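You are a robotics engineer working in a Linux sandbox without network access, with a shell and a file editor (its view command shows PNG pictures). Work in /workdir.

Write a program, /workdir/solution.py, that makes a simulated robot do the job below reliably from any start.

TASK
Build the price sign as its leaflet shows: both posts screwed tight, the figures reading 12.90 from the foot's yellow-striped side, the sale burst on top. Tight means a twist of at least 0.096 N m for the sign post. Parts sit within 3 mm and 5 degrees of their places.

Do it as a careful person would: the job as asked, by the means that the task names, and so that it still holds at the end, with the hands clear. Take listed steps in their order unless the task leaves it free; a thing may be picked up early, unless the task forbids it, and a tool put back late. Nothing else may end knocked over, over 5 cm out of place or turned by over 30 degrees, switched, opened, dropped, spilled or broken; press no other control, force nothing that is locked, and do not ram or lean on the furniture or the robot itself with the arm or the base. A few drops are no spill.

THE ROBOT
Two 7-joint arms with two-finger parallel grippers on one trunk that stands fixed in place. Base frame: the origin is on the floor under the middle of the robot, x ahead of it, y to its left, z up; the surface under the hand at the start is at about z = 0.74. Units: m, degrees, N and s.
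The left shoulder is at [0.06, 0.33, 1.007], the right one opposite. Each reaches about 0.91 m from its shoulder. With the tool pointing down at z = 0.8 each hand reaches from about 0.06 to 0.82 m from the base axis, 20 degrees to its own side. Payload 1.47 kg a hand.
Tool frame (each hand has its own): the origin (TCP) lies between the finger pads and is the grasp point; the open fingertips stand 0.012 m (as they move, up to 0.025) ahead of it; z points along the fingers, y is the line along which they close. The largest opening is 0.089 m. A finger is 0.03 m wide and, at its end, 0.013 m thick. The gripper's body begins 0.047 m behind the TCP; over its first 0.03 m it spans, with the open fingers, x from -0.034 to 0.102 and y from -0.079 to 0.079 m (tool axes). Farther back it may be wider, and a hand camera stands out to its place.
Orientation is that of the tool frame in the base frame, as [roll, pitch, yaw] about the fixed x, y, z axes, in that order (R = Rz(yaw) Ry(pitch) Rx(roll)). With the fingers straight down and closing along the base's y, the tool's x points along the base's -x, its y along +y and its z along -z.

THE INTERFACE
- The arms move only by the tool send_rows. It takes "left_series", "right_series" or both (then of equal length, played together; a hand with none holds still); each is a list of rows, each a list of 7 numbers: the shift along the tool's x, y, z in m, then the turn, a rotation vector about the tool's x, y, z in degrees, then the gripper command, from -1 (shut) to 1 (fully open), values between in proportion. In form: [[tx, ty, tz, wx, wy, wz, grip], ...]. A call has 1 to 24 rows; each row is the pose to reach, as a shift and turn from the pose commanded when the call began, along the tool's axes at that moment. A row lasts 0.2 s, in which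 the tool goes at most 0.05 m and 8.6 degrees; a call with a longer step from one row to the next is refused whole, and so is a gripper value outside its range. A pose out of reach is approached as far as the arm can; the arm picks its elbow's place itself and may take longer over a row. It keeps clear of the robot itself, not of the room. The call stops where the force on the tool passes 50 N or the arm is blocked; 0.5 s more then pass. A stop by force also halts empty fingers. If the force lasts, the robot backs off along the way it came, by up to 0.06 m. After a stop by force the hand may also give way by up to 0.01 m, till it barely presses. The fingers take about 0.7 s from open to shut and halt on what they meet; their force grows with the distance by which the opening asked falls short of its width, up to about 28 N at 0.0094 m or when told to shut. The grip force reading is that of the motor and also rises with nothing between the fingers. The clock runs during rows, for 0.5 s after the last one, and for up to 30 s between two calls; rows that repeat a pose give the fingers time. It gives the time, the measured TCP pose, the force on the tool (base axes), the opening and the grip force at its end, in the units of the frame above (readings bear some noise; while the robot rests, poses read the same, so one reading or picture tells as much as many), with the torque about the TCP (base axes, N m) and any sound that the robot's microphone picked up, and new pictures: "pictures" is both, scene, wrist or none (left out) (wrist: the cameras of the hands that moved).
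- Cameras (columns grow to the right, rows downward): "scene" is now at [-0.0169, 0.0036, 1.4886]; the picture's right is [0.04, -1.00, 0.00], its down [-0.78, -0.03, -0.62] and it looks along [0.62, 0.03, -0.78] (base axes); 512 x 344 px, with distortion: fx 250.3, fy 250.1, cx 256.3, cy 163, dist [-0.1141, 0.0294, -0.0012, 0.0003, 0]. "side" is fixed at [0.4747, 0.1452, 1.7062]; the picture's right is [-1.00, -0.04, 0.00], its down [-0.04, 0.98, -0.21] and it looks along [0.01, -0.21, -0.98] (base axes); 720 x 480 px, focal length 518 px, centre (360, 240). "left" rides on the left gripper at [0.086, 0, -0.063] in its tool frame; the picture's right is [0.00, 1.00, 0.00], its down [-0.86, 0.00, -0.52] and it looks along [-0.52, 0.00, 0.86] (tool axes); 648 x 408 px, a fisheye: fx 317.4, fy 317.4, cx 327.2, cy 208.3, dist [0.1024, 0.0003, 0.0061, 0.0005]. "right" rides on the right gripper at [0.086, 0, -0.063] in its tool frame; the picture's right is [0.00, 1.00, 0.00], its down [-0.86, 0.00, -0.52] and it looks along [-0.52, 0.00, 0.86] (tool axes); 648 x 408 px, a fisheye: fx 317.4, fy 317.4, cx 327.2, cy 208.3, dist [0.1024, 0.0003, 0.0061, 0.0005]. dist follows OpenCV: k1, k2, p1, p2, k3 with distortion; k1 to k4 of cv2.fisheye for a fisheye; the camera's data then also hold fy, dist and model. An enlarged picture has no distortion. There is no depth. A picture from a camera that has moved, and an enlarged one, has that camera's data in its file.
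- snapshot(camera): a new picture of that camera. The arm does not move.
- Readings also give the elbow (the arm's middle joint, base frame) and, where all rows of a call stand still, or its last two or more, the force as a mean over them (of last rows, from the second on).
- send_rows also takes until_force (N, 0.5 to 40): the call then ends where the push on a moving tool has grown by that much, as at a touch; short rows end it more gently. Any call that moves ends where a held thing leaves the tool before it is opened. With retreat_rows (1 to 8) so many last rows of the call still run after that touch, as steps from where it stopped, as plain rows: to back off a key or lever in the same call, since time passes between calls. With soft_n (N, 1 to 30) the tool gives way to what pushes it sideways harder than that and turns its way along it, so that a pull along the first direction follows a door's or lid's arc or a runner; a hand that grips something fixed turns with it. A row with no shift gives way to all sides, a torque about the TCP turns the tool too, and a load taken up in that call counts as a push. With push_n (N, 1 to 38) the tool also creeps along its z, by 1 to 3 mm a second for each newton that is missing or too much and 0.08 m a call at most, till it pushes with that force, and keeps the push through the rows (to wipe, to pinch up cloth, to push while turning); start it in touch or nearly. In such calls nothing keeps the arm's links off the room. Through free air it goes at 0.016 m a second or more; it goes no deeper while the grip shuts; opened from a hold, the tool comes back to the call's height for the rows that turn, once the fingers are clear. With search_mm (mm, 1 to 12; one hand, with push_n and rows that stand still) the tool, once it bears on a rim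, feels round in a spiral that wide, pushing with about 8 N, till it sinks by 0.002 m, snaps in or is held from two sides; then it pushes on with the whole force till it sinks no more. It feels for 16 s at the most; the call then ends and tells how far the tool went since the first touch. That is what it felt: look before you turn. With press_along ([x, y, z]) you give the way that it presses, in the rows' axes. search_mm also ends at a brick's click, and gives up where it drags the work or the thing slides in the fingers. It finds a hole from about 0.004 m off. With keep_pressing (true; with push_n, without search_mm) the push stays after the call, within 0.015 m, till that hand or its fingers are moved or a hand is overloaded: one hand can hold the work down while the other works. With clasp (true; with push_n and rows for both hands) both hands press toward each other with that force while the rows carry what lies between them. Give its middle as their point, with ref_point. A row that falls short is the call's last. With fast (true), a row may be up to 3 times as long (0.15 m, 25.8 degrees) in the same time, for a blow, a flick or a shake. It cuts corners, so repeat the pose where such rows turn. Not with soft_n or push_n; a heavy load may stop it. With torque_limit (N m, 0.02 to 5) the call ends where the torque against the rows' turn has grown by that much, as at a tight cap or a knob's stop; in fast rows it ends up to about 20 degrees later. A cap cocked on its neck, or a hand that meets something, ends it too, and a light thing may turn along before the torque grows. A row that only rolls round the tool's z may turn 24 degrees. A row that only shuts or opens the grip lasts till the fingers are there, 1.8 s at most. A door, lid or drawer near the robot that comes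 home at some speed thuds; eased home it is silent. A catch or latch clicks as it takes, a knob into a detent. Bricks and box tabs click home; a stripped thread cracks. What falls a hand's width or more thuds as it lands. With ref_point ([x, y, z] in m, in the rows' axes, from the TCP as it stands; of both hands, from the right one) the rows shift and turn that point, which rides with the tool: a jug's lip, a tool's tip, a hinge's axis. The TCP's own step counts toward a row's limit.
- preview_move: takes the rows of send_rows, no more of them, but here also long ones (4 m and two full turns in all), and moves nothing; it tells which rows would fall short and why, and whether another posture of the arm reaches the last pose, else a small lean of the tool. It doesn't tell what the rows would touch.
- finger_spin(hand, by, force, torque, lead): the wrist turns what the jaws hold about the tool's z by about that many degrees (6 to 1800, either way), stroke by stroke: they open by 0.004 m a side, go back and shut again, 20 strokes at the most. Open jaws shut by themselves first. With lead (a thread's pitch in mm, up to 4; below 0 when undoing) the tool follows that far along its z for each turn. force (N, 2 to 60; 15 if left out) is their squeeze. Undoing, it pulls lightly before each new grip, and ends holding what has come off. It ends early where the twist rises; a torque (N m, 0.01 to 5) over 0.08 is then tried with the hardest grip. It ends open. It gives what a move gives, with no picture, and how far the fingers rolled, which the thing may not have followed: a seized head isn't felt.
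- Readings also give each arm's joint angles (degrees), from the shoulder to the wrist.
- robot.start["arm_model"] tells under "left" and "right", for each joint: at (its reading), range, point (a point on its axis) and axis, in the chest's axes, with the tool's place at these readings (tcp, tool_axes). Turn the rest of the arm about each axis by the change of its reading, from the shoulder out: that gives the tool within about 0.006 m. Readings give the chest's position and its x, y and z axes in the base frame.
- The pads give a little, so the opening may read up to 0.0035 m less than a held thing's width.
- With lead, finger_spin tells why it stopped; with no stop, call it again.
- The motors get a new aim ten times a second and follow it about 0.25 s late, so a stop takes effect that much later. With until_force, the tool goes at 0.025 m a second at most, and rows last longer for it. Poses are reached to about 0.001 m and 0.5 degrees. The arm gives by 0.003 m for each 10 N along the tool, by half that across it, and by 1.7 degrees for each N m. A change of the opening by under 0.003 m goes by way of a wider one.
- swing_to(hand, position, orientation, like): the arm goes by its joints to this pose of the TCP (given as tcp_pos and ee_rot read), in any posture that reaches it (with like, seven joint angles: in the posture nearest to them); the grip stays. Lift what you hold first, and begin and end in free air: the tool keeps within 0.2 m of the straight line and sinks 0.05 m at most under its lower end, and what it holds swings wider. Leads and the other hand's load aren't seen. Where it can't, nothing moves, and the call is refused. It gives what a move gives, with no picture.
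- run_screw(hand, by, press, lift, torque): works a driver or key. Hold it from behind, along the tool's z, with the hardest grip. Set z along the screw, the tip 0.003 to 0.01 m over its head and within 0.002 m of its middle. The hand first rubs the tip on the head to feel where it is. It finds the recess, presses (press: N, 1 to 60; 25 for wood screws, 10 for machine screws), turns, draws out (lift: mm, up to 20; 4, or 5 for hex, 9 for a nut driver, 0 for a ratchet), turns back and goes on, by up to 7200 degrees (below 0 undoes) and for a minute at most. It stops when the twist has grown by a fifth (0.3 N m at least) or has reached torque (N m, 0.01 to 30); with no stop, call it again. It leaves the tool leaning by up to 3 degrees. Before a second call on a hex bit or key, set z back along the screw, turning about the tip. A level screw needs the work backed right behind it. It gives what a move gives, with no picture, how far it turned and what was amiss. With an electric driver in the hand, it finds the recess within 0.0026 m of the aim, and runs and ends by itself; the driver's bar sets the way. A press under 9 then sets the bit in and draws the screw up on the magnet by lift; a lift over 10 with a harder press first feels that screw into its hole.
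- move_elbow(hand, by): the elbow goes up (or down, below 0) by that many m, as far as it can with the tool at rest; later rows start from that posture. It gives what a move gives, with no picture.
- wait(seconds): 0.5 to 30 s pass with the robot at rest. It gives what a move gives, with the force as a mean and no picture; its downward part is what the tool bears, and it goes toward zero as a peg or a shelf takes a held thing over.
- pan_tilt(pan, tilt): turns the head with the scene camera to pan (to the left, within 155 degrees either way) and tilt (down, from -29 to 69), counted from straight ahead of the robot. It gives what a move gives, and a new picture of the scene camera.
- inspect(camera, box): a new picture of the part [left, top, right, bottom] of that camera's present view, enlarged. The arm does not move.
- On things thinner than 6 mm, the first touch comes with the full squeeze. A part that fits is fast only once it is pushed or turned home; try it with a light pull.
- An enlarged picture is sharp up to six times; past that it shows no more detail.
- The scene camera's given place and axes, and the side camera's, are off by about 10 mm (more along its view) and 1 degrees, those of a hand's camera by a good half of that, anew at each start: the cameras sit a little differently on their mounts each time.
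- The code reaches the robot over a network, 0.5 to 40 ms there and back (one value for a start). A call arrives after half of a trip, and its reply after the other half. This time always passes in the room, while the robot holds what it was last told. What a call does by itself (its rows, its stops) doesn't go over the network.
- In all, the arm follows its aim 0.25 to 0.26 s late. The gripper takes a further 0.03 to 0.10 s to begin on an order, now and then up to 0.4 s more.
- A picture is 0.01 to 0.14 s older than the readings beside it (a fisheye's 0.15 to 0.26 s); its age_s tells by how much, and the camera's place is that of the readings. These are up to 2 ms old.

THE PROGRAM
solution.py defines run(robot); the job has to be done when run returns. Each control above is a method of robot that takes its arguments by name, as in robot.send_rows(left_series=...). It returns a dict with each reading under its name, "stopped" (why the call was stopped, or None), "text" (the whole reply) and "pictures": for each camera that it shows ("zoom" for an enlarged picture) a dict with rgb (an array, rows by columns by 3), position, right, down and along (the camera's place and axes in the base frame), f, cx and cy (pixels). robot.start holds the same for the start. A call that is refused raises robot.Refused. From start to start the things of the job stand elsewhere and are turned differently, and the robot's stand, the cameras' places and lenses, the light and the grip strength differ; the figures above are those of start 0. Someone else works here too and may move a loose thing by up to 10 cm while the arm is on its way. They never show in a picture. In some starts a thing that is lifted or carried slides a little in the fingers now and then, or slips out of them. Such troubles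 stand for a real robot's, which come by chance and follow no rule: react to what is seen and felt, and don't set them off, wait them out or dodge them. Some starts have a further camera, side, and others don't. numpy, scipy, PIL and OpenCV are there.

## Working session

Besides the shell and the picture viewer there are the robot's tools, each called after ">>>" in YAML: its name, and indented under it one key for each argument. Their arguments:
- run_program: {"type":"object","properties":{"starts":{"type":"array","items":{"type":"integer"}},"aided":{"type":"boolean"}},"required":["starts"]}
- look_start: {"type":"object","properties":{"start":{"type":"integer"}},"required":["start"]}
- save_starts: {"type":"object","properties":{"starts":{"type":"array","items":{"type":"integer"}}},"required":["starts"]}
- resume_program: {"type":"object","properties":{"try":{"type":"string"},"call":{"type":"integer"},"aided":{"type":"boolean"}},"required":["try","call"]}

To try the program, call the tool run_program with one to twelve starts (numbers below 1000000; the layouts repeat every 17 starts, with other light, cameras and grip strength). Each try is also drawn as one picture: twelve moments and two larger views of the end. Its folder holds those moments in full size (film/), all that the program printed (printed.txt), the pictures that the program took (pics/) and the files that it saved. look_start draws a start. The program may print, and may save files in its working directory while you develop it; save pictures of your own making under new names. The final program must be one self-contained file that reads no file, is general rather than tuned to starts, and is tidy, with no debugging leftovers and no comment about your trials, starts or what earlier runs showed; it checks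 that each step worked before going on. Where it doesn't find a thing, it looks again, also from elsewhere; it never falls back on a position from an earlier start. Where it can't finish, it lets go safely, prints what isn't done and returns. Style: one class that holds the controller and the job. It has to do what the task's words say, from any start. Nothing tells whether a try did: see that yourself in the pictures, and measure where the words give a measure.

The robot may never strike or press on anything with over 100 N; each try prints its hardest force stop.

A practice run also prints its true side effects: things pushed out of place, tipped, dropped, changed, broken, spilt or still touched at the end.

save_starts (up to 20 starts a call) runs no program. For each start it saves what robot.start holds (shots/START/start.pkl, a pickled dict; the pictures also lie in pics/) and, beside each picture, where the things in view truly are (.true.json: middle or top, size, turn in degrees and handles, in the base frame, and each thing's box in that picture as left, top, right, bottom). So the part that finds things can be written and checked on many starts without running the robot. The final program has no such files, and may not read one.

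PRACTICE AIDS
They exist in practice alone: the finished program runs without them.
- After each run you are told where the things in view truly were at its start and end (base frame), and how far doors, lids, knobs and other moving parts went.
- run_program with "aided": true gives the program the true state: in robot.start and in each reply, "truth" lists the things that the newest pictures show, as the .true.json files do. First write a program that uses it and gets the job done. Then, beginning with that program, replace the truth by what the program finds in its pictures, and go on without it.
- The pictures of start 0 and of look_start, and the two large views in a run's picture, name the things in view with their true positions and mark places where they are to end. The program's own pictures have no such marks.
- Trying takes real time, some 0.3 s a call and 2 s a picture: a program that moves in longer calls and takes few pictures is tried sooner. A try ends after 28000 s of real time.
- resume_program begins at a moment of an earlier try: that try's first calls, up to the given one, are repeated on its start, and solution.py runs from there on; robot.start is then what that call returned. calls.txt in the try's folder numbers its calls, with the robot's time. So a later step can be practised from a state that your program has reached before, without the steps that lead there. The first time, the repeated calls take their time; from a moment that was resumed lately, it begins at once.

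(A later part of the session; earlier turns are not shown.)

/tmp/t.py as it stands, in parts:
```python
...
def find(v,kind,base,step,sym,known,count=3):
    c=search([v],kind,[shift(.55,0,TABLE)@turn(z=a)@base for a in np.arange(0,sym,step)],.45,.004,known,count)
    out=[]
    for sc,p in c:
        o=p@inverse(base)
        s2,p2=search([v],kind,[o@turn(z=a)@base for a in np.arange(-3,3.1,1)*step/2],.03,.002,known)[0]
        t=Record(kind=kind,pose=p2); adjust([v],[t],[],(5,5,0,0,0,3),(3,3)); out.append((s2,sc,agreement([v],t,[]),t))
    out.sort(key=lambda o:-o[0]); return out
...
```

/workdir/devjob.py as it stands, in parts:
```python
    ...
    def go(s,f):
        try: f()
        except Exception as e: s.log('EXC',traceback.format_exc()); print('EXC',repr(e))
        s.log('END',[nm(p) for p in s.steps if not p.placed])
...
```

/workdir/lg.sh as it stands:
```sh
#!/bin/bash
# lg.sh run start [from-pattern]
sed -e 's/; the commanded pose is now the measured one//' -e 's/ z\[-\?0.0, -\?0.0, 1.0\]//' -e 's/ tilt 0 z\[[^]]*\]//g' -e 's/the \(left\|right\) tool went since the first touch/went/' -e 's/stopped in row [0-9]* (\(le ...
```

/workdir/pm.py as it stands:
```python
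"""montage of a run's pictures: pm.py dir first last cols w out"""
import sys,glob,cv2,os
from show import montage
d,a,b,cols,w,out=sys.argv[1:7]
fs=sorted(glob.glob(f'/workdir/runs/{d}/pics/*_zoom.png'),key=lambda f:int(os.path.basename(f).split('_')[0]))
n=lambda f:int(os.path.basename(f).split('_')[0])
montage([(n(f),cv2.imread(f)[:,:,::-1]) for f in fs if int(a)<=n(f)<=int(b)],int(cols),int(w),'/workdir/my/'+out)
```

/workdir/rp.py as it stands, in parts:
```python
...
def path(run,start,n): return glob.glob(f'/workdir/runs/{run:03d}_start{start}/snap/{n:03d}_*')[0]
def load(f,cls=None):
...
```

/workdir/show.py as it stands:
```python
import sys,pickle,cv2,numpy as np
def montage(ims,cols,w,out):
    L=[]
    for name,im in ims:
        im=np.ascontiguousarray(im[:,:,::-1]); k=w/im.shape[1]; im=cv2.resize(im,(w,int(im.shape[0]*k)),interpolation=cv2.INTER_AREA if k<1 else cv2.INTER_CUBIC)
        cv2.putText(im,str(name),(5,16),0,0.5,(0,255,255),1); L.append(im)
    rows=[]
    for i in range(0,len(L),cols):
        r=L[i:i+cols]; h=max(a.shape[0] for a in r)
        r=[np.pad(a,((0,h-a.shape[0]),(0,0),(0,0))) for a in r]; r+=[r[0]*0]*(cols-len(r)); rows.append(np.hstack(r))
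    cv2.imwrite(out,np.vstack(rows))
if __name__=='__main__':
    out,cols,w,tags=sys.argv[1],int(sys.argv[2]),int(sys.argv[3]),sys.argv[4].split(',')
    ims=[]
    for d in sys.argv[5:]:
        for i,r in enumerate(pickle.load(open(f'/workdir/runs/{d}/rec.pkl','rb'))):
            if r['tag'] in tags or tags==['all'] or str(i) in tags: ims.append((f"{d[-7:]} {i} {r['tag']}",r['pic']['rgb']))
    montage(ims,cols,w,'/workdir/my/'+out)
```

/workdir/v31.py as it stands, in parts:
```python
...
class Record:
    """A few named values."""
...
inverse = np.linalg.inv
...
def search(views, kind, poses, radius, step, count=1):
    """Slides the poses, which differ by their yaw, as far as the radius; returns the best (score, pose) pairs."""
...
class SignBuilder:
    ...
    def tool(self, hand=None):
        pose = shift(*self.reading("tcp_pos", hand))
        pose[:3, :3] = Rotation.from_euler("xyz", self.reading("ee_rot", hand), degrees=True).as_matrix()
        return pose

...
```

View /workdir/my/a.png

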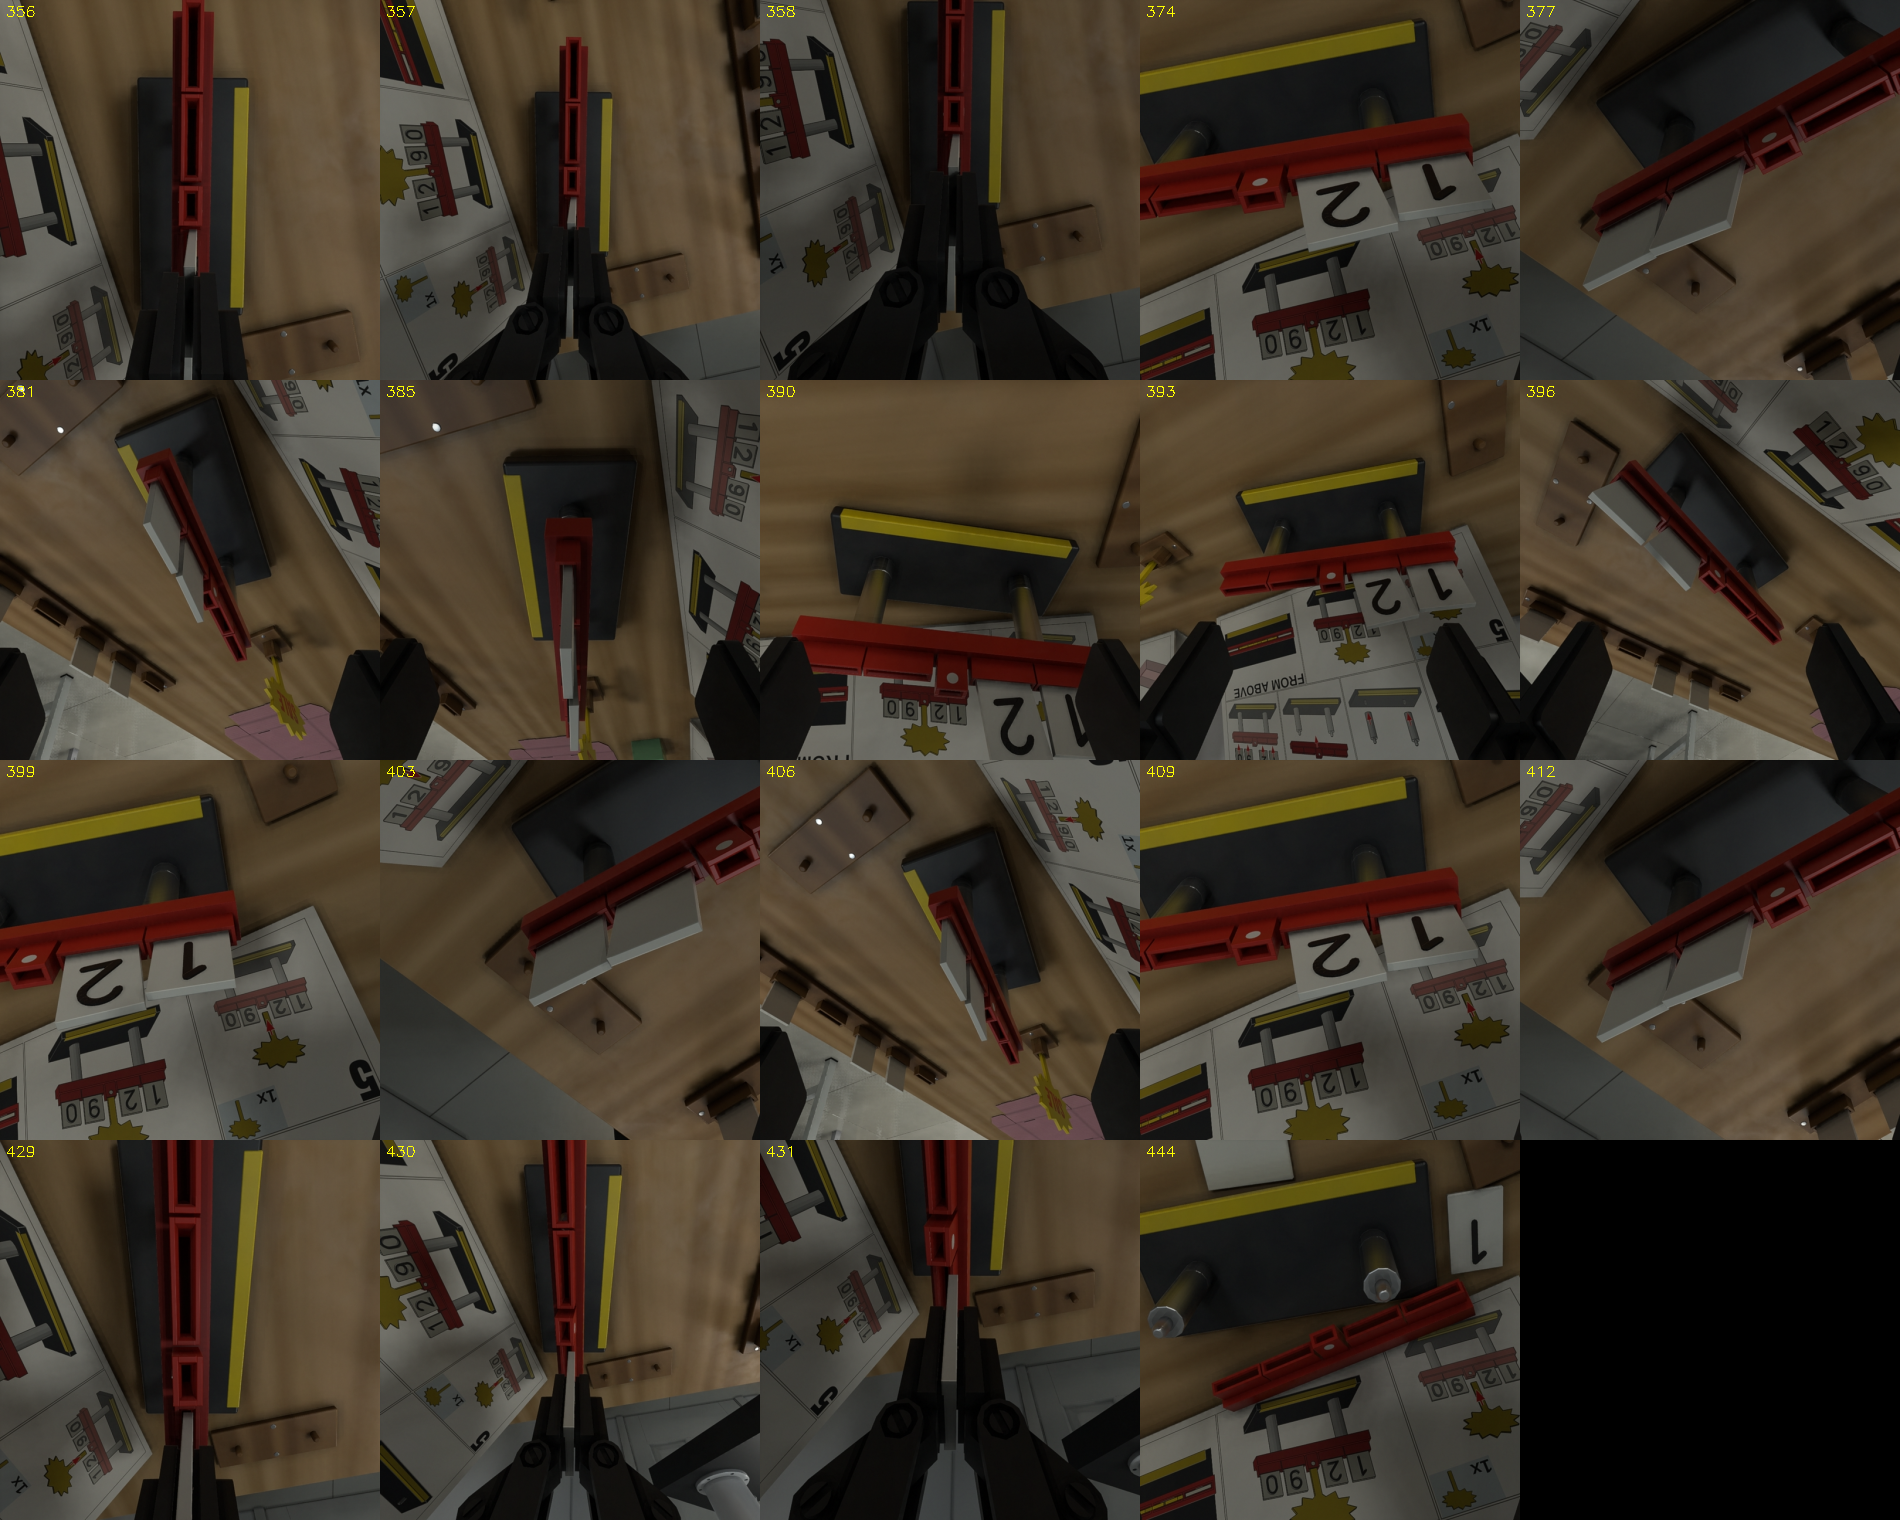

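```bash
cd /workdir; cat devstub.py; cat t8.py; cat > solution.py <<'EOF'
import sys; sys.path.insert(0,'/workdir')
from devjob import *
class Cap(Dev):
    def work(s):
        if s.ncall>385: return True
        return super().work()
def run(robot):
    d=Cap(robot); d.go(d.run)
EOF
```

```text
import sys; sys.path.insert(0,'/workdir')
from devjob import *
def run(robot):
    d=Dev(robot); d.go(d.run)
import glob,re,numpy as np
for f in sorted(glob.glob('runs/0[12]*/log.txt')):
    L=open(f).read().split('\n')
    for i,l in enumerate(L):
        m=re.search(r"SLIDE (\w+) \('(\w+)', array\(\[(.*?)\]\), 'lean (\d+)'\) from \[(.*?)\]",l)
        if not m: continue
        way=np.array(m[3].split(','),float); fr=np.array(m[5].split(),float)
        prev=next((x for x in L[i::-1] if ' exam ' in x and m[1] in x and 'True' in x),None)
        nxt=next((x for x in L[i:] if ' exam ' in x and m[1] in x and 'True' in x),None)
        tch=next((x for x in L[i+1:i+6] if 'touch' in x),'')
        if not nxt or not prev: print(f,'none');continue
        g=lambda x:np.array(re.search(r'share [\d.]+ \[(.*?)\]',x)[1].split(),float)
        print(f[5:-8],m[1],'lean',m[4],'z',fr[2],'way',way[:2].round(),'moved',(g(nxt)-g(prev)).round(),tch[-22:])
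```

>>> run_program:
  starts: [1010]
  aided: true

```text
start 1010: the program ran to its end; ended at 698 s after 425 calls; force stops 0; side effects: none; picture: runs/032_start1010/film.png
truly, at the start (base frame, m): sign foot middle [0.676, 0.051, 0.754], turned -60.0 degrees; figure rail middle [0.551, -0.017, 0.759], turned -57.0 degrees; figure one tile middle [0.483, -0.078, 0.776], turned -45.0 degrees; figure two tile middle [0.625, -0.22, 0.776], turned -45.0 degrees; figure nine tile middle [0.436, -0.03, 0.776], turned -45.0 degrees; figure zero tile middle [0.53, -0.125, 0.776], turned -45.0 degrees; sale burst middle [0.784, -0.099, 0.812], turned -45.0 degrees; sign post middle [0.472, 0.139, 0.789], turned -45.0 degrees; sign post middle [0.528, 0.196, 0.789], turned -45.0 degrees; figure seven tile middle [0.578, -0.172, 0.776], turned -45.0 degrees; figure five tile middle [0.388, 0.017, 0.776], turned -45.0 degrees
truly, at the end (base frame, m): sign foot middle [0.647, 0.094, 0.754], turned -59.0 degrees; figure rail middle [0.647, 0.094, 0.847], turned -59.0 degrees; figure one tile middle [0.607, 0.162, 0.87], turned -59.0 degrees; figure two tile middle [0.629, 0.123, 0.87], turned -59.0 degrees; figure nine tile middle [0.663, 0.065, 0.87], turned -59.0 degrees; figure zero tile middle [0.53, -0.125, 0.776], turned -45.0 degrees; sale burst middle [0.784, -0.099, 0.812], turned -45.0 degrees; sign post middle [0.678, 0.042, 0.799], turned -113.0 degrees; sign post middle [0.616, 0.145, 0.799], turned -112.0 degrees
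truly, parts that move: pink tray left inner wall turns from 90 (shut) to 0 (open) degrees: 0 at the start, 0 to 0 on the way, 0 at the end; pink tray left wall top turns from 90 (shut) to 0 (open) degrees: 0 at the start, 0 to 0 on the way, 0 at the end; pink tray left front ear turns from 90 (shut) to 0 (open) degrees: 0 at the start, 0 to 0 on the way, 0 at the end; pink tray left outer wall turns from 90 (shut) to 0 (open) degrees: 0 at the start, 0 to 0 on the way, 0 at the end; pink tray left back ear turns from 90 (shut) to 0 (open) degrees: 0 at the start, 0 to 0 on the way, 0 at the end
The sign is built.
```

```bash
cd /workdir; cp v31.py solution.py; ./lg.sh 32 1010 190 | grep -v "route (" | tail -42; grep -h "gauge" runs/0{26,27,28,29,30}_*/log.txt | grep tile | sed -e 's/.*gauge [0-9]* //' | awk '{print}' | grep -v "\[ *-\?0\.[0-9]* *-\?0\.[0-9]* *-\?[01]\.[0-9]* *\] \[" | cut -c1-170 | head -50
```

```text
443 c237 [42] TAKE rail left cost 0.0 final firm lean 0
447 c241 [42] conf 15 rail LOW share 0.00 moved 0.0 0.0 | err [-81.7 -56.6 0.5] -1.3 <<<<<
447 c241 [42] MISHAP the rail is not where it was
464 c253 [43] exam 16 foot l True 2 share 0.97 [647. 93.3 740. ] yaw -59.2 | err [ 0.6 -0.3 0.5] -0.2
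479 c263 [48] exam 17 rail l True 3 share 0.96 [643.7 -54.7 740. ] yaw -55.9 | err [0.1 0.8 0.5] 0.1
479 c263 [48] TAKE rail left cost 0.2 final firm lean 12
489 c267 [49] conf 18 rail None share 0.89 moved 0.3 0.1 | err [-0.1 0.6 0.5] 0.0
505 c281 [49] conf 19 foot None share 0.86 moved 0.2 0.1 | err [ 0.4 -0.4 0.5] -0.1
505 c282 [50] gauge 20 rail True share 0.93 [-0.5 -0. 0.5] [-0. 0.9 0. ] | err [-0. -0.1 -0.3] 0.0
515 c289 [50] touch 26.4 above aim
515 c289 [50] lower rail True off [-0.2 0. 1.4]
528 c299 [50] exam 21 rail l True 2 share 0.97 [647.3 93.7 827. ] yaw -58.8 | err [-0.4 0.6 -0.5] 0.2
528 c299 [50] PLACED rail
537 c305 [51] exam 22 tile1 l True 2 share 0.95 [483.3 -77.1 748. ] yaw -45.0 | err [-0.4 0.7 0. ] 0.0
537 c305 [52] TAKE tile1 left cost 0.0 final firm lean 0
558 c319 [52] conf 23 foot None share 0.98 moved 0.3 0.0 | err [ 0.3 -0.1 0.5] -0.1
558 c320 [52] conf 24 rail None share 0.98 moved 0.3 0.2 | err [-0.3 0.3 -0.5] 0.1
558 c321 [52] gauge 25 tile1 True share 0.78 [-0.1 -0. 0.3] [-0. 0. 0.] | err [ 0.2 -0. 0.1] -0.1 tilt 1 z[0.886, 0.942]
566 c327 [52] touch 25.7 above aim
566 c327 [52] lower tile1 True off [0.2 1.4 0.7]
581 c338 [53] exam 26 tile1 l True 2 share 0.61 [607.4 160.9 842. ] yaw -58.9 z[-0.0, -0.01, 1.0] | err [-0.2 -0.3 0. ] 0.1
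581 c338 [53] PLACED tile1
592 c344 [54] exam 27 tile2 l True 2 share 0.94 [ 625.4 -219.5 748. ] yaw -45.0 | err [-0.1 0.7 -0. ] 0.0
592 c344 [54] TAKE tile2 left cost 0.8 final firm lean 24
618 c361 [54] conf 28 foot None share 0.98 moved 0.4 0.0 | err [0.7 0. 0.5] -0.0
618 c362 [54] conf 29 rail None share 0.96 moved 0.5 0.1 | err [ 0.4 0.5 -0.5] -0.1
618 c363 [54] gauge 30 tile2 True share 0.70 [-0.2 -0. 0.8] [-0. 0. 0.] | err [ 0.4 -0.6 0.6] 0.3
625 c369 [54] touch 32.9 above aim
626 c370 [54] touch 32.4 above aim
626 c370 [54] lower tile2 True off [ 0.2 -0.3 7.4]
640 c380 [55] exam 31 tile2 l True 2 share 0.67 [629. 122.9 842. ] yaw -59.1 | err [0.1 0.1 0. ] 0.9
640 c380 [55] PLACED tile2
646 c386 [56] exam 32 tile9 l True 2 share 0.84 [435.9 -30.1 748. ] yaw -45.0 | err [-0. -0.1 0. ] 0.0
646 c386 [56] TAKE tile9 left cost 0.0 final firm lean 0
668 c403 [57] conf 33 foot None share 0.98 moved 1.2 0.0 | err [-0.5 0.1 0.5] -0.0
668 c404 [57] conf 34 rail None share 0.93 moved 0.6 0.0 | err [-1.1 -0.1 -0.5] 0.0
668 c405 [57] gauge 35 tile9 True share 0.70 [-0.1 0. 0.7] [0. 0. 0.] | err [-0.4 0.1 0.6] -0.2
679 c413 [57] touch 26.2 above aim
679 c413 [57] lower tile9 True off [ 0.3 -0.1 1.2]
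693 c423 [57] exam 36 tile9 l True 2 share 0.78 [664.6 65.7 842. ] yaw -59.0 z[-0.0, 0.07, 1.0] | err [ 0.3 -0.1 -0.1] 0.0 tilt 3 z[0.842, 0.898]
693 c423 [57] PLACED tile9
698 c425 [57] END ['tile0', 'burst']
tile9  True share 0.54 [-0.1  0.   2. ] [0. 0. 0.] | err [ 0.2 -0.3  1.7] 0.4 tilt 0 z[0.886, 0.942]
tile2  True share 0.12 [ -0.1   0.  -21.4] [ 0. -0.  0.] | err [-0.9 -0.3  5.6] 0.3 tilt 1 z[0.86, 0.916] <<<<<
tile2  True share 0.94 [-0.   1.1  0. ] [ 1.3  0.  -0. ] | err [ 0.2 -0.8  0.1] 0.1 tilt 0 z[0.792, 0.848]
tile9  True share 0.48 [ 0.   0.  -4.7] [ 0. -0. -0.] | err [-0.7  0.1 -0.5] -0.4 tilt 0 z[0.881, 0.938]
tile9  True share 0.25 [-0.1  0.  -3.9] [ 0. -0.  0.] | err [ 0.7  0.  -3.9] -0.3 tilt 1 z[0.887, 0.943] <<<<<
tile2  True share 0.43 [ -0.   -0.  -20.6] [-0. -0.  0.] | err [-0.3  0.3  4.8] -0.3 tilt 1 z[0.861, 0.918] <<<<<
tile9  True share 0.36 [ -0.   -0.  -12.3] [-0.  0.  0.] | err [ 1.3 -0.1  2.3] -0.4 tilt 0 z[0.873, 0.93] <<<<<
tile2  True share 0.65 [  0.1   0.  -20.7] [ 0. -0.  0.] | err [-0.1 -0.3  2.7] -0.3 tilt 4 z[0.861, 0.92] <<<<<
tile0  True share 0.92 [ 1.   1.1 -0. ] [-0.   0.  -3.5] | err [-0.   0.4 -1.1] -0.1 tilt 90 z[0.785, 0.79]
tile0  True share 0.62 [0.  1.7 1.4] [ 2.4 -0.   0. ] | err [ 0.5 -0.1  0.6] 0.1 tilt 0 z[0.794, 0.85]
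tile2  True share 0.06 [-0.1  0.  -7.9] [ 0. -0.  0.] | err [ 0.7 -0.4 -8.6] -0.1 tilt 0 z[0.887, 0.943] <<<<<
tile1  True share 0.75 [-0.  -0.  -4.5] [-0.  0.  0.] | err [-0.6 -0.2  0.7] 0.0 tilt 0 z[0.882, 0.938]
tile1  True share 0.80 [-0.1  0.   2. ] [0. 0. 0.] | err [ 0.2 -0.1  1.2] -0.5 tilt 0 z[0.888, 0.944]
tile1  True share 0.59 [ 0.  0. -2.] [ 0. -0.  0.] | err [ 0.1 -0.6  1.3] -0.1 tilt 1 z[0.883, 0.939]
tile9  True share 0.79 [  0.    0.  -19.7] [ 0. -0. -0.] | err [  1.1  -0.4 -19.4] 0.2 tilt 0 z[0.885, 0.941] <<<<<
tile9  True share 0.64 [0.  1.1 0.2] [ 0.9 -0.   0. ] | err [0.4 0.6 0.8] -0.0 tilt 90 z[0.785, 0.79]
tile2  True share 0.46 [-0.1  0.   2.9] [ 0. -0.  0.] | err [ 0.7 -0.4  1.9] 0.2 tilt 0 z[0.887, 0.944]
tile9  True share 0.90 [-0.  -2.3 -0.2] [-4.  0.  0.] | err [-0.3  0.5  0.5] -0.0 tilt 93 z[0.783, 0.791]
tile0  True share 0.94 [0.  1.  0.9] [-1.2 -0.  -0. ] | err [-0.7 -0.2  1. ] -179.7 tilt 90 z[0.785, 0.79]
tile1  True share 0.73 [-0.1 -0.  -4.1] [-0.  0.  0.] | err [ 0.5 -0.1  0.6] 0.2 tilt 0 z[0.882, 0.938]
tile9  True share 0.93 [-0.   1.1  1.4] [0.9 0.  0. ] | err [0.7 0.2 0.9] -0.0 tilt 0 z[0.794, 0.85]
tile1  True share 0.08 [  0.    0.  -25.5] [ 0. -0. -0.] | err [-0.5 -0.3  1.8] -0.2 tilt 1 z[0.86, 0.916]
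tile0  True share 0.77 [0.1 1.9 0. ] [ 0.   0.  -2.3] | err [-0.2  0.3 -2.3] 0.9 tilt 90 z[0.784, 0.789]
tile0  True share 0.62 [-0.   1.1  0.3] [ 1.5  0.  -0. ] | err [ 0.6 -0.3  0.2] -0.0 tilt 0 z[0.794, 0.85]
tile2  True share 0.75 [0.  1.3 0.7] [ 1.8 -0.   0. ] | err [-0.1 -0.4  0.7] 0.0 tilt 0 z[0.793, 0.849]
tile1  True share 0.44 [ -0.1  -0.  -16.3] [-0. -0.  0.] | err [ 3.1  1.8 17.5] -0.4 tilt 4 z[0.851, 0.91] <<<<<
tile2  True share 0.55 [  0.   -0.  -16.8] [-0. -0.  0.] | err [ -1.6   0.4 -10.5] -0.2 tilt 3 z[0.787, 0.844] <<<<<
```

```bash
cd /workdir; cat > t10.py <<'EOF'
import glob,re,numpy as np,sys
rows=[]
for f in sorted(glob.glob('runs/0[23]*/log.txt')):
    if int(f[5:8])<int(sys.argv[1]): continue
    L=[l for l in open(f).read().split('\n') if 'route' not in l]
    take=None
    for i,l in enumerate(L):
        if 'TAKE' in l: take=l
        m=re.search(r"lower (tile\d|burst) (\w+) off \[(.*?)\]",l)
        if not m or 'final' not in take: continue
        off=np.array(m[3].split(),float); lean=int(take.split('lean')[-1])
        g=next(x for x in L[i::-1] if ' gauge ' in x); k=max(j for j in range(i) if L[j] is g)
        touches=[x.split('] ',1)[1].strip()[:110] for x in L[k+1:i] if 'touch' in x and 'stopped in' not in x]
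        nxt=next((x for x in L[i:] if ' exam ' in x and m[1] in x),''); placed=any('PLACED '+m[1] in x for x in L[i:i+6])
        rows.append((f[5:-8],m[1],lean,m[2],off,touches,placed,g.split('True')[-1].split('False')[-1][:100]))
for kind in('tile','burst'):
  R=[r for r in rows if kind in r[1]]
  for lean in sorted({r[2] for r in R}):
    z=np.array([r[4][2] for r in R if r[2]==lean]); print(kind,lean,len(z),'z>3:',(z>3).sum(),'not placed',sum(not r[6] for r in R if r[2]==lean))
for r in rows:
    if r[4][2]>3 or not r[6] or len(r[5])>1: print(r[0],r[1],r[2],r[3],r[4],[t[:11] if t.startswith('touch') else t for t in r[5]],r[6],'|',r[7][r[7].find('err'):][:42])
EOF
python t10.py 24 | cut -c1-260
```

```text
tile 0 131 z>3: 10 not placed 7
tile 12 46 z>3: 6 not placed 2
tile 24 15 z>3: 3 not placed 2
tile 36 4 z>3: 0 not placed 0
burst 15 9 z>3: 1 not placed 0
burst 23 2 z>3: 0 not placed 0
burst 30 4 z>3: 0 not placed 0
burst 35 2 z>3: 1 not placed 0
burst 40 15 z>3: 0 not placed 0
burst 50 9 z>3: 2 not placed 0
027_start1003 tile1 0 True [ 0.  -0.8  0.3] ['touch 27.7 ', 'touch 25.3 '] True | err [-0.8  0.4 -0.1] -0.5 tilt 0 z[0.889, 
027_start1003 tile2 0 True [-0.4 -0.8  0.5] ['touch 38.0 ', 'touch 25.5 '] True | err [ 0.8 -0.2  1.6] -0.3 tilt 0 z[0.886, 
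027_start1003 burst 15 True [ 0.3 -0.7 17.6] ['touch 42.6 ', 'touch 42.6 '] True | err [-0.7  0.1 17.3] -0.1 tilt 1 z[0.861, 
027_start52 tile2 12 True [ 0.7 -0.4  3.2] ['touch 31.4 ', 'touch 28.2 '] True | err [-0.4  0.4  2.7] -0.2 tilt 1 z[0.884, 
027_start53 tile1 0 True [0.2 0.5 2.5] ['touch 27.5 ', 'touch 27.5 '] True | err [1.  0.1 2.8] -0.0 tilt 0 z[0.886, 0.9
027_start53 tile9 0 True [ 0.4 -0.1  2. ] ['touch 27.0 ', 'touch 27.0 '] True | err [0.5 0.2 1.2] 0.1 tilt 0 z[0.886, 0.94
027_start53 tile0 0 True [-0.2 -0.2  0.5] ['touch 37.4 ', 'touch 25.5 '] True | err [-0.4 -0.6  0.1] 0.4 tilt 0 z[0.887, 0
027_start55 tile9 24 False [-0.6  0.3 21.3] ['touch 3.3 a'] False | err [ 5.2 -1.6  5.6] 0.5 tilt 4 z[0.882, 0
027_start55 tile9 24 True [ 2.9 -2.3 -0. ] ['touch 40.0 ', 'touch 40.0 '] True | err [ 5.2 -0.4 -1.4] 0.5 tilt 4 z[0.887, 0
027_start55 tile0 12 True [ 0.5 -0.4  3. ] ['touch 28.0 ', 'touch 28.0 '] True | err [-0.1 -0.1  2.1] 0.2 tilt 1 z[0.884, 0
027_start57 tile9 0 True [ 0.7 -0.1  0.4] ['touch 37.2 ', 'touch 25.4 '] True | err [-0.7  0.3  0.7] -0.1 tilt 0 z[0.887, 
027_start59 tile1 0 True [0.1 0.6 0.7] ['touch 31.0 ', 'touch 25.7 '] True | err [ 0.9 -0.1 -0.1] 0.4 tilt 0 z[0.887, 0
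027_start60 burst 40 True [-0.4 -0.5  2. ] ['touch 27.0 ', 'touch 27.0 '] True | err [-1.1 -0.   2.6] -0.0 tilt 0 z[0.897, 
027_start61 tile9 0 True [-0.5  0.2  0.4] ['touch 37.6 ', 'touch 37.5 '] True | err [-0.1 -0.1  0.2] -0.4 tilt 0 z[0.888, 
027_start61 tile0 12 True [-0.6  0.2 -0.1] ['touch 36.6 ', 'touch 24.9 '] True | err [-0.7  0.3  0.2] -0.6 tilt 0 z[0.887, 
027_start64 tile9 0 True [-0.1 -0.1  2.4] ['touch 31.1 ', 'touch 27.4 '] True | err [ 0.2 -0.3  1.7] 0.4 tilt 0 z[0.886, 0
028_start58 tile9 0 True [0.2 0.2 0.6] ['touch 37.6 ', 'touch 25.6 '] True | err [-0.7 -0.1  0.4] 0.3 tilt 0 z[0.887, 0
028_start58 tile0 12 True [ 0.  -0.1  2.5] ['touch 27.5 ', 'touch 27.5 '] True | err [ 0.7 -0.9  2.2] 0.1 tilt 0 z[0.886, 0
028_start58 burst 35 True [0.  0.  4.2] ['touch 29.2 ', 'touch 29.2 '] True | err [-0.1 -0.   4.3] 0.1 tilt 0 z[0.893, 1
028_start62 tile0 0 True [-0.3 -2.3  3.2] ['touch 40.2 ', 'touch 39.1 ', "! send_rows ['the left tool went since the first touch: [0.002, 0.0018, -0.0025]']"] True | err [ 0.7 -0.7  2.5] 0.5 tilt 6 z[0.883, 0
028_start63 burst 40 True [ 0.1 -0.2 -0.2] ['touch 46.3 ', 'touch 24.8 '] True | err [0.  0.2 0. ] 0.5 tilt 0 z[0.897, 1.02
028_start64 tile9 0 True [-0.4 -0.9  0.1] ['touch 31.5 ', 'touch 25.1 '] True | err [-0.3  0.  -0.4] 0.2 tilt 1 z[0.887, 0
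028_start65 tile1 0 True [0.6 0.3 5.5] ['touch 30.5 ', 'touch 30.5 '] True | err [-0.4 -0.1  0.9] 0.3 tilt 0 z[0.888, 0
028_start65 tile2 0 True [-0.6  0.2  5.9] ['touch 30.9 ', 'touch 30.9 '] True | err [-0.9 -0.3  5.6] 0.3 tilt 1 z[0.86, 0.
028_start65 tile0 12 True [-0.5 -0.1  1. ] ['touch 38.5 ', 'touch 38.6 '] True | err [-0.6 -0.2  0.6] 0.2 tilt 0 z[0.887, 0
028_start66 tile0 0 True [ 0.2 -0.9  2. ] ['touch 27.0 ', 'touch 27.0 '] True | err [0.  0.1 1.7] 0.3 tilt 2 z[0.885, 0.94
028_start67 tile1 0 True [-0.1  0.   5. ] ['touch 30.0 ', 'touch 30.0 '] True | err [-0.6  0.2  4.8] -0.1 tilt 0 z[0.881, 
028_start67 tile0 12 True [-0.7 -0.6 -0.2] ['touch 37.8 ', 'touch 37.5 '] True | err [-0.1 -0.3 -0.3] -0.5 tilt 0 z[0.888, 
028_start69 tile2 12 True [0.6 0.  4.5] ['touch 29.5 ', 'touch 29.5 '] True | err [-0.3  0.3  4.8] -0.3 tilt 1 z[0.861, 
028_start69 burst 50 True [-1.3 -1.   3.9] ['touch 53.3 ', 'touch 53.3 '] True | err [-0.9 -0.2  4.3] -0.4 tilt 2 z[0.888, 
028_start70 tile2 0 True [ 0.1  0.2 -0.9] ['touch 35.8 ', 'touch 24.1 '] True | err [-0.6 -0.1 -1.5] -0.1 tilt 0 z[0.888, 
028_start70 tile9 0 True [0.9 0.  1.6] ['touch 34.9 ', 'touch 26.6 '] True | err [-0.3 -0.2  1.3] -0.3 tilt 0 z[0.887, 
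028_start71 tile2 12 True [ 0.4 -0.4  5.6] ['touch 30.7 ', 'touch 30.6 '] True | err [ 0.6 -0.2  5.8] 0.3 tilt 1 z[0.88, 0.
028_start71 tile9 0 True [ 0.7 -0.  -0.3] ['touch 29.2 ', 'touch 24.7 '] True | err [ 1.5 -0.1 -0.2] 0.2 tilt 0 z[0.886, 0
028_start71 burst 30 True [0.8 2.5 0. ] ['touch 49.1 ', 'touch 48.1 ', "! send_rows ['the left tool went since the first touch: [-0.0035, -0.0006, -0.0001]']"] True | err [-0.7 -0.   0.1] -0.0 tilt 0 z[0.896, 
028_start72 tile9 24 True [-0.5 -0.  -0.6] ['touch 36.1 ', 'touch 24.4 '] True | err [-0.8 -0.4 -0.6] -0.3 tilt 0 z[0.887, 
028_start72 tile0 12 True [-0.1 -0.2 -0.1] ['touch 37.0 ', 'touch 24.9 '] True | err [ 0.1 -0.5 -0.3] 0.0 tilt 0 z[0.888, 0
029_start75 tile2 24 True [ 0.9 -0.3 -0.3] ['touch 36.7 ', 'touch 24.7 '] True | err [ 0.1 -0.2 -0.6] -0.0 tilt 0 z[0.889, 
029_start76 tile9 0 True [1.1 0.  2.6] ['touch 27.6 ', 'touch 27.6 '] True | err [ 1.3 -0.1  2.3] -0.4 tilt 0 z[0.873, 
029_start77 tile1 12 False [ 0.4 -0.2 33.8] ['touch 15.8 '] False | err [ 0.9  2.9 32. ] -0.3 tilt 5 z[0.854, 
029_start77 tile1 12 False [-0.7 -0.4 28.6] ['touch 10.6 '] False | err [ 0.7  3.3 13.5] -0.5 tilt 6 z[0.873, 
029_start77 tile1 12 True [ 2.8  2.9 -0.5] ['touch 39.9 ', 'touch 39.8 '] True | err [ 0.9  2.8 -0.1] -0.2 tilt 5 z[0.887, 
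029_start77 tile2 0 True [0.9 0.5 4.4] ['touch 29.3 ', 'touch 29.4 '] True | err [-0.1 -0.3  2.7] -0.3 tilt 4 z[0.861, 
029_start77 tile0 0 True [-0.8 -0.3  2.9] ['touch 27.9 ', 'touch 27.9 '] True | err [ 0.5 -0.2  2.1] -0.2 tilt 4 z[0.882, 
029_start77 burst 40 True [-3.5 -1.4  2.9] ['touch 51.7 ', 'touch 51.7 '] True | err [-1.2  0.   2.7] -0.1 tilt 2 z[0.885, 
029_start78 tile9 0 True [-1.5 -1.8  1.4] ['touch 39.0 ', 'touch 38.2 ', "! send_rows ['the left tool went since the first touch: [-0.0026, -0.0009, 0.0001]']"] True | err [ 0.6 -0.4  1.3] 0.2 tilt 0 z[0.886, 0
029_start79 tile1 0 True [-0.5 -0.9  0. ] ['touch 37.6 ', 'touch 25.0 '] True | err [-0.4  0.1  0.3] 0.2 tilt 0 z[0.885, 0
029_start79 tile9 0 True [1.1 0.3 1. ] ['touch 29.5 ', 'touch 26.0 '] True | err [-0.8 -0.6  1. ] 0.3 tilt 0 z[0.887, 0
029_start80 tile0 0 True [-0.4 -0.2  0.2] ['touch 36.9 ', 'touch 25.2 '] True | err [-0.4 -0.1 -0.5] 0.1 tilt 0 z[0.889, 0
029_start82 tile9 0 True [0.5 0.4 0.8] ['touch 33.7 ', 'touch 25.8 '] True | err [-0.1 -0.3  0.8] 0.4 tilt 0 z[0.886, 0
029_start83 tile9 0 True [ 0.3 -0.2  2. ] ['touch 39.2 ', 'touch 27.0 '] True | err [ 0.6 -0.2  1.5] -0.2 tilt 2 z[0.885, 
029_start84 tile2 0 True [-0.5 -0.4  0.2] ['touch 37.8 ', 'touch 37.8 '] True | err [ 0.6 -0.2  0. ] -0.2 tilt 1 z[0.888, 
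029_start84 tile0 12 True [-2.5 -2.8 -0.5] ['touch 37.3 ', 'touch 37.4 '] True | err [-0.4 -0.4 -1. ] -0.1 tilt 0 z[0.889, 
029_start84 burst 50 True [-2.1 -0.6 -0.4] ['touch 53.9 ', 'touch 53.9 '] True | err [ 0.3  0.3 -1.9] 0.0 tilt 0 z[0.897, 1
030_start86 tile2 12 True [-0.1 -0.1  0.1] ['touch 38.4 ', 'touch 25.1 '] True | err [0.2 0.5 0.2] 0.3 tilt 1 z[0.887, 0.94
030_start86 tile9 0 True [0.8 0.3 1.8] ['touch 39.6 ', 'touch 26.8 '] True | err [ 0.4 -0.1  1.7] -0.4 tilt 0 z[0.886, 
030_start87 tile1 0 True [ 0.6 -0.1  2.4] ['touch 27.4 ', 'touch 27.4 '] True | err [0.6 0.2 1.8] 0.3 tilt 0 z[0.887, 0.94
030_start87 tile2 0 False [ 0.1  0.4 41.5] ['touch 23.5 '] False | err [ 2.   6.1 37.3] -4.0 tilt 25 z[0.846,
030_start87 tile2 0 True [ -0.7  -5.2 -30.3] ['touch 40.2 ', 'touch 39.7 '] False | err [ 1.7  6.3 10.8] -3.0 tilt 25 z[0.871,
030_start88 tile2 12 True [ 0.2 -0.9  2.7] ['touch 35.9 ', 'touch 27.7 '] True | err [ 0.7 -0.4  1.9] 0.2 tilt 0 z[0.887, 0
030_start88 tile0 0 False [ 1.4 -0.8 47.4] ['touch 29.4 '] False | err [ 0.5  1.4 32.8] -0.5 tilt 4 z[0.857, 
030_start89 burst 50 True [ 1.2 -0.3  3.5] ['touch 52.4 ', 'touch 28.5 '] True | err [ 1.1 -0.2  3.5] -0.1 tilt 0 z[0.895, 
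030_start90 burst 40 True [0.2 0.  0.2] ['touch 46.0 ', 'touch 25.2 '] True | err [ 0.3 -0.2  0.4] 0.2 tilt 0 z[0.897, 1
030_start92 tile1 0 True [0.1 0.3 1.7] ['touch 38.7 ', 'touch 26.7 '] True | err [-0.5 -0.3  1.8] -0.2 tilt 1 z[0.86, 0
030_start93 tile9 0 True [-0.1 -0.   2. ] ['touch 27.0 ', 'touch 27.0 '] True | err [0.6 0.2 1.9] 0.4 tilt 0 z[0.886, 0.94
030_start95 tile1 0 True [-0.2  0.2 -0.1] ['touch 37.6 ', 'touch 24.9 '] True | err [-0.6 -0.2  0.1] -0.2 tilt 0 z[0.887, 
030_start95 tile1 0 True [1.1 0.4 2.3] ['touch 27.5 ', 'touch 27.3 '] False | err [-8.8 -0.6  0.2] 0.0 tilt 67 z[0.887, 
030_start95 tile2 0 False [ 0.2  0.9 27.4] ['touch 9.4 a'] False | err [-0.3 -0.3  0. ] 0.3 tilt 0 z[0.886, 0
030_start95 tile2 0 True [-5.1  1.2  3.1] ['touch 40.6 ', 'touch 40.5 '] False | err [ -0.5   0.2 -12.4] -0.2 tilt 0 z[0.89
030_start95 tile9 12 True [-0.   0.4  0. ] ['touch 36.3 ', 'touch 25.0 '] True | err [ 0.  -0.1 -0.5] -0.6 tilt 0 z[0.886, 
030_start95 tile0 12 True [-0.3  0.3 11.9] ['touch 36.6 ', 'touch 36.9 '] True | err [-1.2 -0.9 -2.5] 0.3 tilt 0 z[0.887, 0
030_start96 tile1 0 False [ 0.3 -0.1 31.4] ['touch 13.4 '] False | err [ 3.1  1.8 17.5] -0.4 tilt 4 z[0.851, 
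030_start96 tile2 24 True [-0.3 -0.1  3.2] ['touch 28.2 ', 'touch 28.2 '] False | err [ -1.6   0.4 -10.5] -0.2 tilt 3 z[0.78
032_start1010 tile2 24 True [ 0.2 -0.3  7.4] ['touch 32.9 ', 'touch 32.4 '] True | err [ 0.4 -0.6  0.6] 0.3 tilt 0 z[0.889, 0
```

```bash
cd /workdir; python - <<'EOF'
from rp import *
j,t,vs=load(path(32,1010,30))
t=Record(kind=t.kind,pose=j.tool()@inverse(j.load.grasp))
a=cv2.imread('runs/031_start1010/pics/358_zoom.png')[:,:,::-1]
b=cv2.imread('runs/031_start1010/pics/374_zoom.png')[:,:,::-1]
c=cv2.imread('runs/031_start1010/pics/339_zoom.png')[:,:,::-1]
f=lambda im:np.uint8(np.clip(im*1.8,0,255))
montage([('rerun',f(vs[0].rgb)),('failed',f(a)),('after',f(b))],3,640,'my/a.png')
EOF
cat runs/031_start1010/pics/358_zoom.json; sed -n 304,326p runs/031_start1010/calls.txt | awk '{printf "%s:%s:%s ",$1,$2,substr($4,1,3)}'
```

```text
{"position": [0.653, 0.0874, 1.0281], "right": [-0.8576, -0.5143, 0.0014], "down": [-0.5102, 0.8511, 0.1237], "along": [-0.0648, 0.1053, -0.9923], "f": 468.9, "cx": 339.0, "cy": 239.1, "age_s": 0.184}304:526.7:ins 305:532.3:swi 306:533.0:sen 307:533.0:ins 308:534.8:sen 309:538.2:swi 310:539.0:sen 311:541.3:sen 312:542.6:sen 313:543.5:sen 314:544.4:sen 315:546.3:sen 316:547.2:sen 317:548.1:sen 318:549.2:sen 319:550.9:sen 320:553.4:swi 321:554.8:sen 322:557.1:sen 323:557.1:ins 324:557.2:ins 325:557.2:ins 326:558.7:sen 
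```

View /workdir/my/a.png

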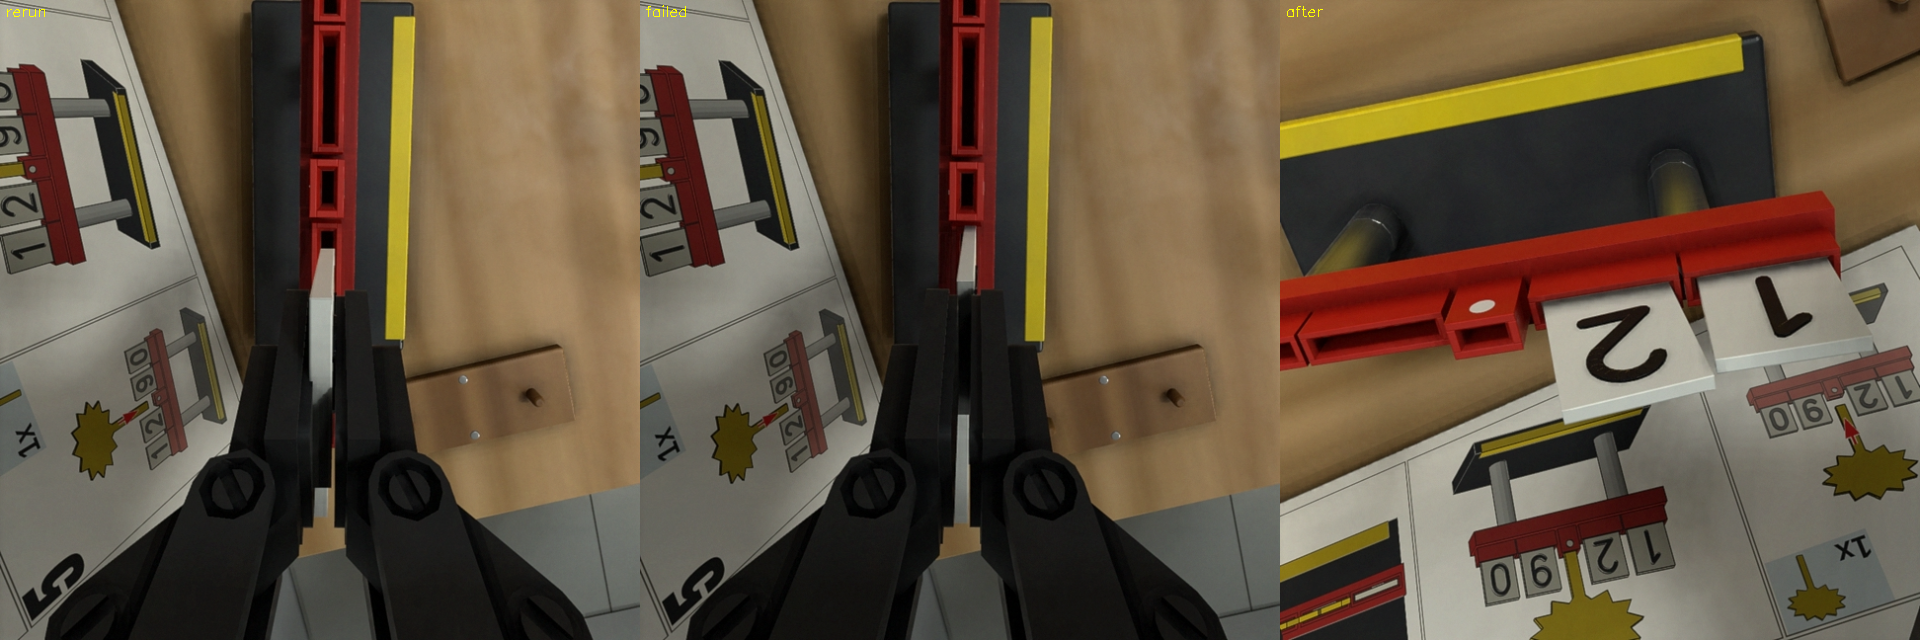

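```bash
cd /workdir; python pm.py 031_start1010 600 1150 10 190 a.png; sed -n 600,720p runs/031_start1010/calls.txt | awk '{printf "%s:%s:%s ",$1,$2,substr($4,1,3)}'
```

```text
600:995.4:sen 601:996.3:sen 602:997.8:sen 603:998.7:sen 604:1000.6:sen 605:1001.5:sen 606:1002.6:sen 607:1004.4:sen 608:1007.8:sen 609:1011.9:swi 610:1012.6:sen 611:1016.9:sen 612:1018.4:sen 613:1018.4:ins 614:1019.9:sen 615:1025.6:swi 616:1026.3:sen 617:1028.6:sen 618:1028.6:ins 619:1030.3:sen 620:1032.5:swi 621:1033.2:sen 622:1033.2:ins 623:1037.9:sen 624:1039.3:sen 625:1041.1:swi 626:1041.8:sen 627:1046.2:sen 628:1047.5:sen 629:1048.4:sen 630:1049.8:sen 631:1050.7:sen 632:1052.6:sen 633:1053.5:sen 634:1054.6:sen 635:1056.3:sen 636:1059.6:sen 637:1063.5:swi 638:1064.2:sen 639:1066.5:sen 640:1068.0:sen 641:1068.0:ins 642:1069.4:sen 643:1075.2:swi 644:1075.9:sen 645:1078.2:sen 646:1078.2:ins 647:1079.8:sen 648:1082.0:swi 649:1082.7:sen 650:1082.7:ins 651:1087.0:sen 652:1088.4:sen 653:1090.2:swi 654:1090.9:sen 655:1095.2:sen 656:1096.5:sen 657:1098.0:sen 658:1098.9:sen 659:1100.8:sen 660:1101.7:sen 661:1102.8:sen 662:1104.5:sen 663:1107.9:sen 664:1111.7:swi 665:1112.4:sen 666:1114.7:sen 667:1116.2:sen 668:1116.2:ins 669:1117.7:sen 670:1123.4:swi 671:1124.2:sen 672:1126.5:sen 673:1126.5:ins 674:1128.0:sen 675:1130.1:swi 676:1130.8:sen 677:1130.8:ins 678:1135.2:sen 679:1136.6:sen 680:1138.4:swi 681:1139.1:sen 682:1143.5:sen 683:1144.8:sen 684:1145.7:sen 685:1146.6:sen 686:1148.0:sen 687:1148.9:sen 688:1150.6:sen 689:1151.5:sen 690:1152.6:sen 691:1154.3:sen 692:1157.2:sen 693:1161.3:swi 694:1162.0:sen 695:1166.4:sen 696:1167.9:sen 697:1167.9:ins 698:1169.4:sen 699:1175.1:swi 700:1175.8:sen 701:1178.1:sen 702:1178.2:ins 703:1179.7:sen 704:1182.0:swi 705:1182.7:sen 706:1182.7:ins 707:1187.1:sen 708:1188.5:sen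 709:1190.5:swi 710:1191.2:sen 711:1195.5:sen 712:1196.8:sen 713:1197.7:sen 714:1199.0:sen 715:1199.9:sen 716:1201.8:sen 717:1202.7:sen 718:1204.0:sen 719:1205.8:sen 720:1209.1:sen 
```

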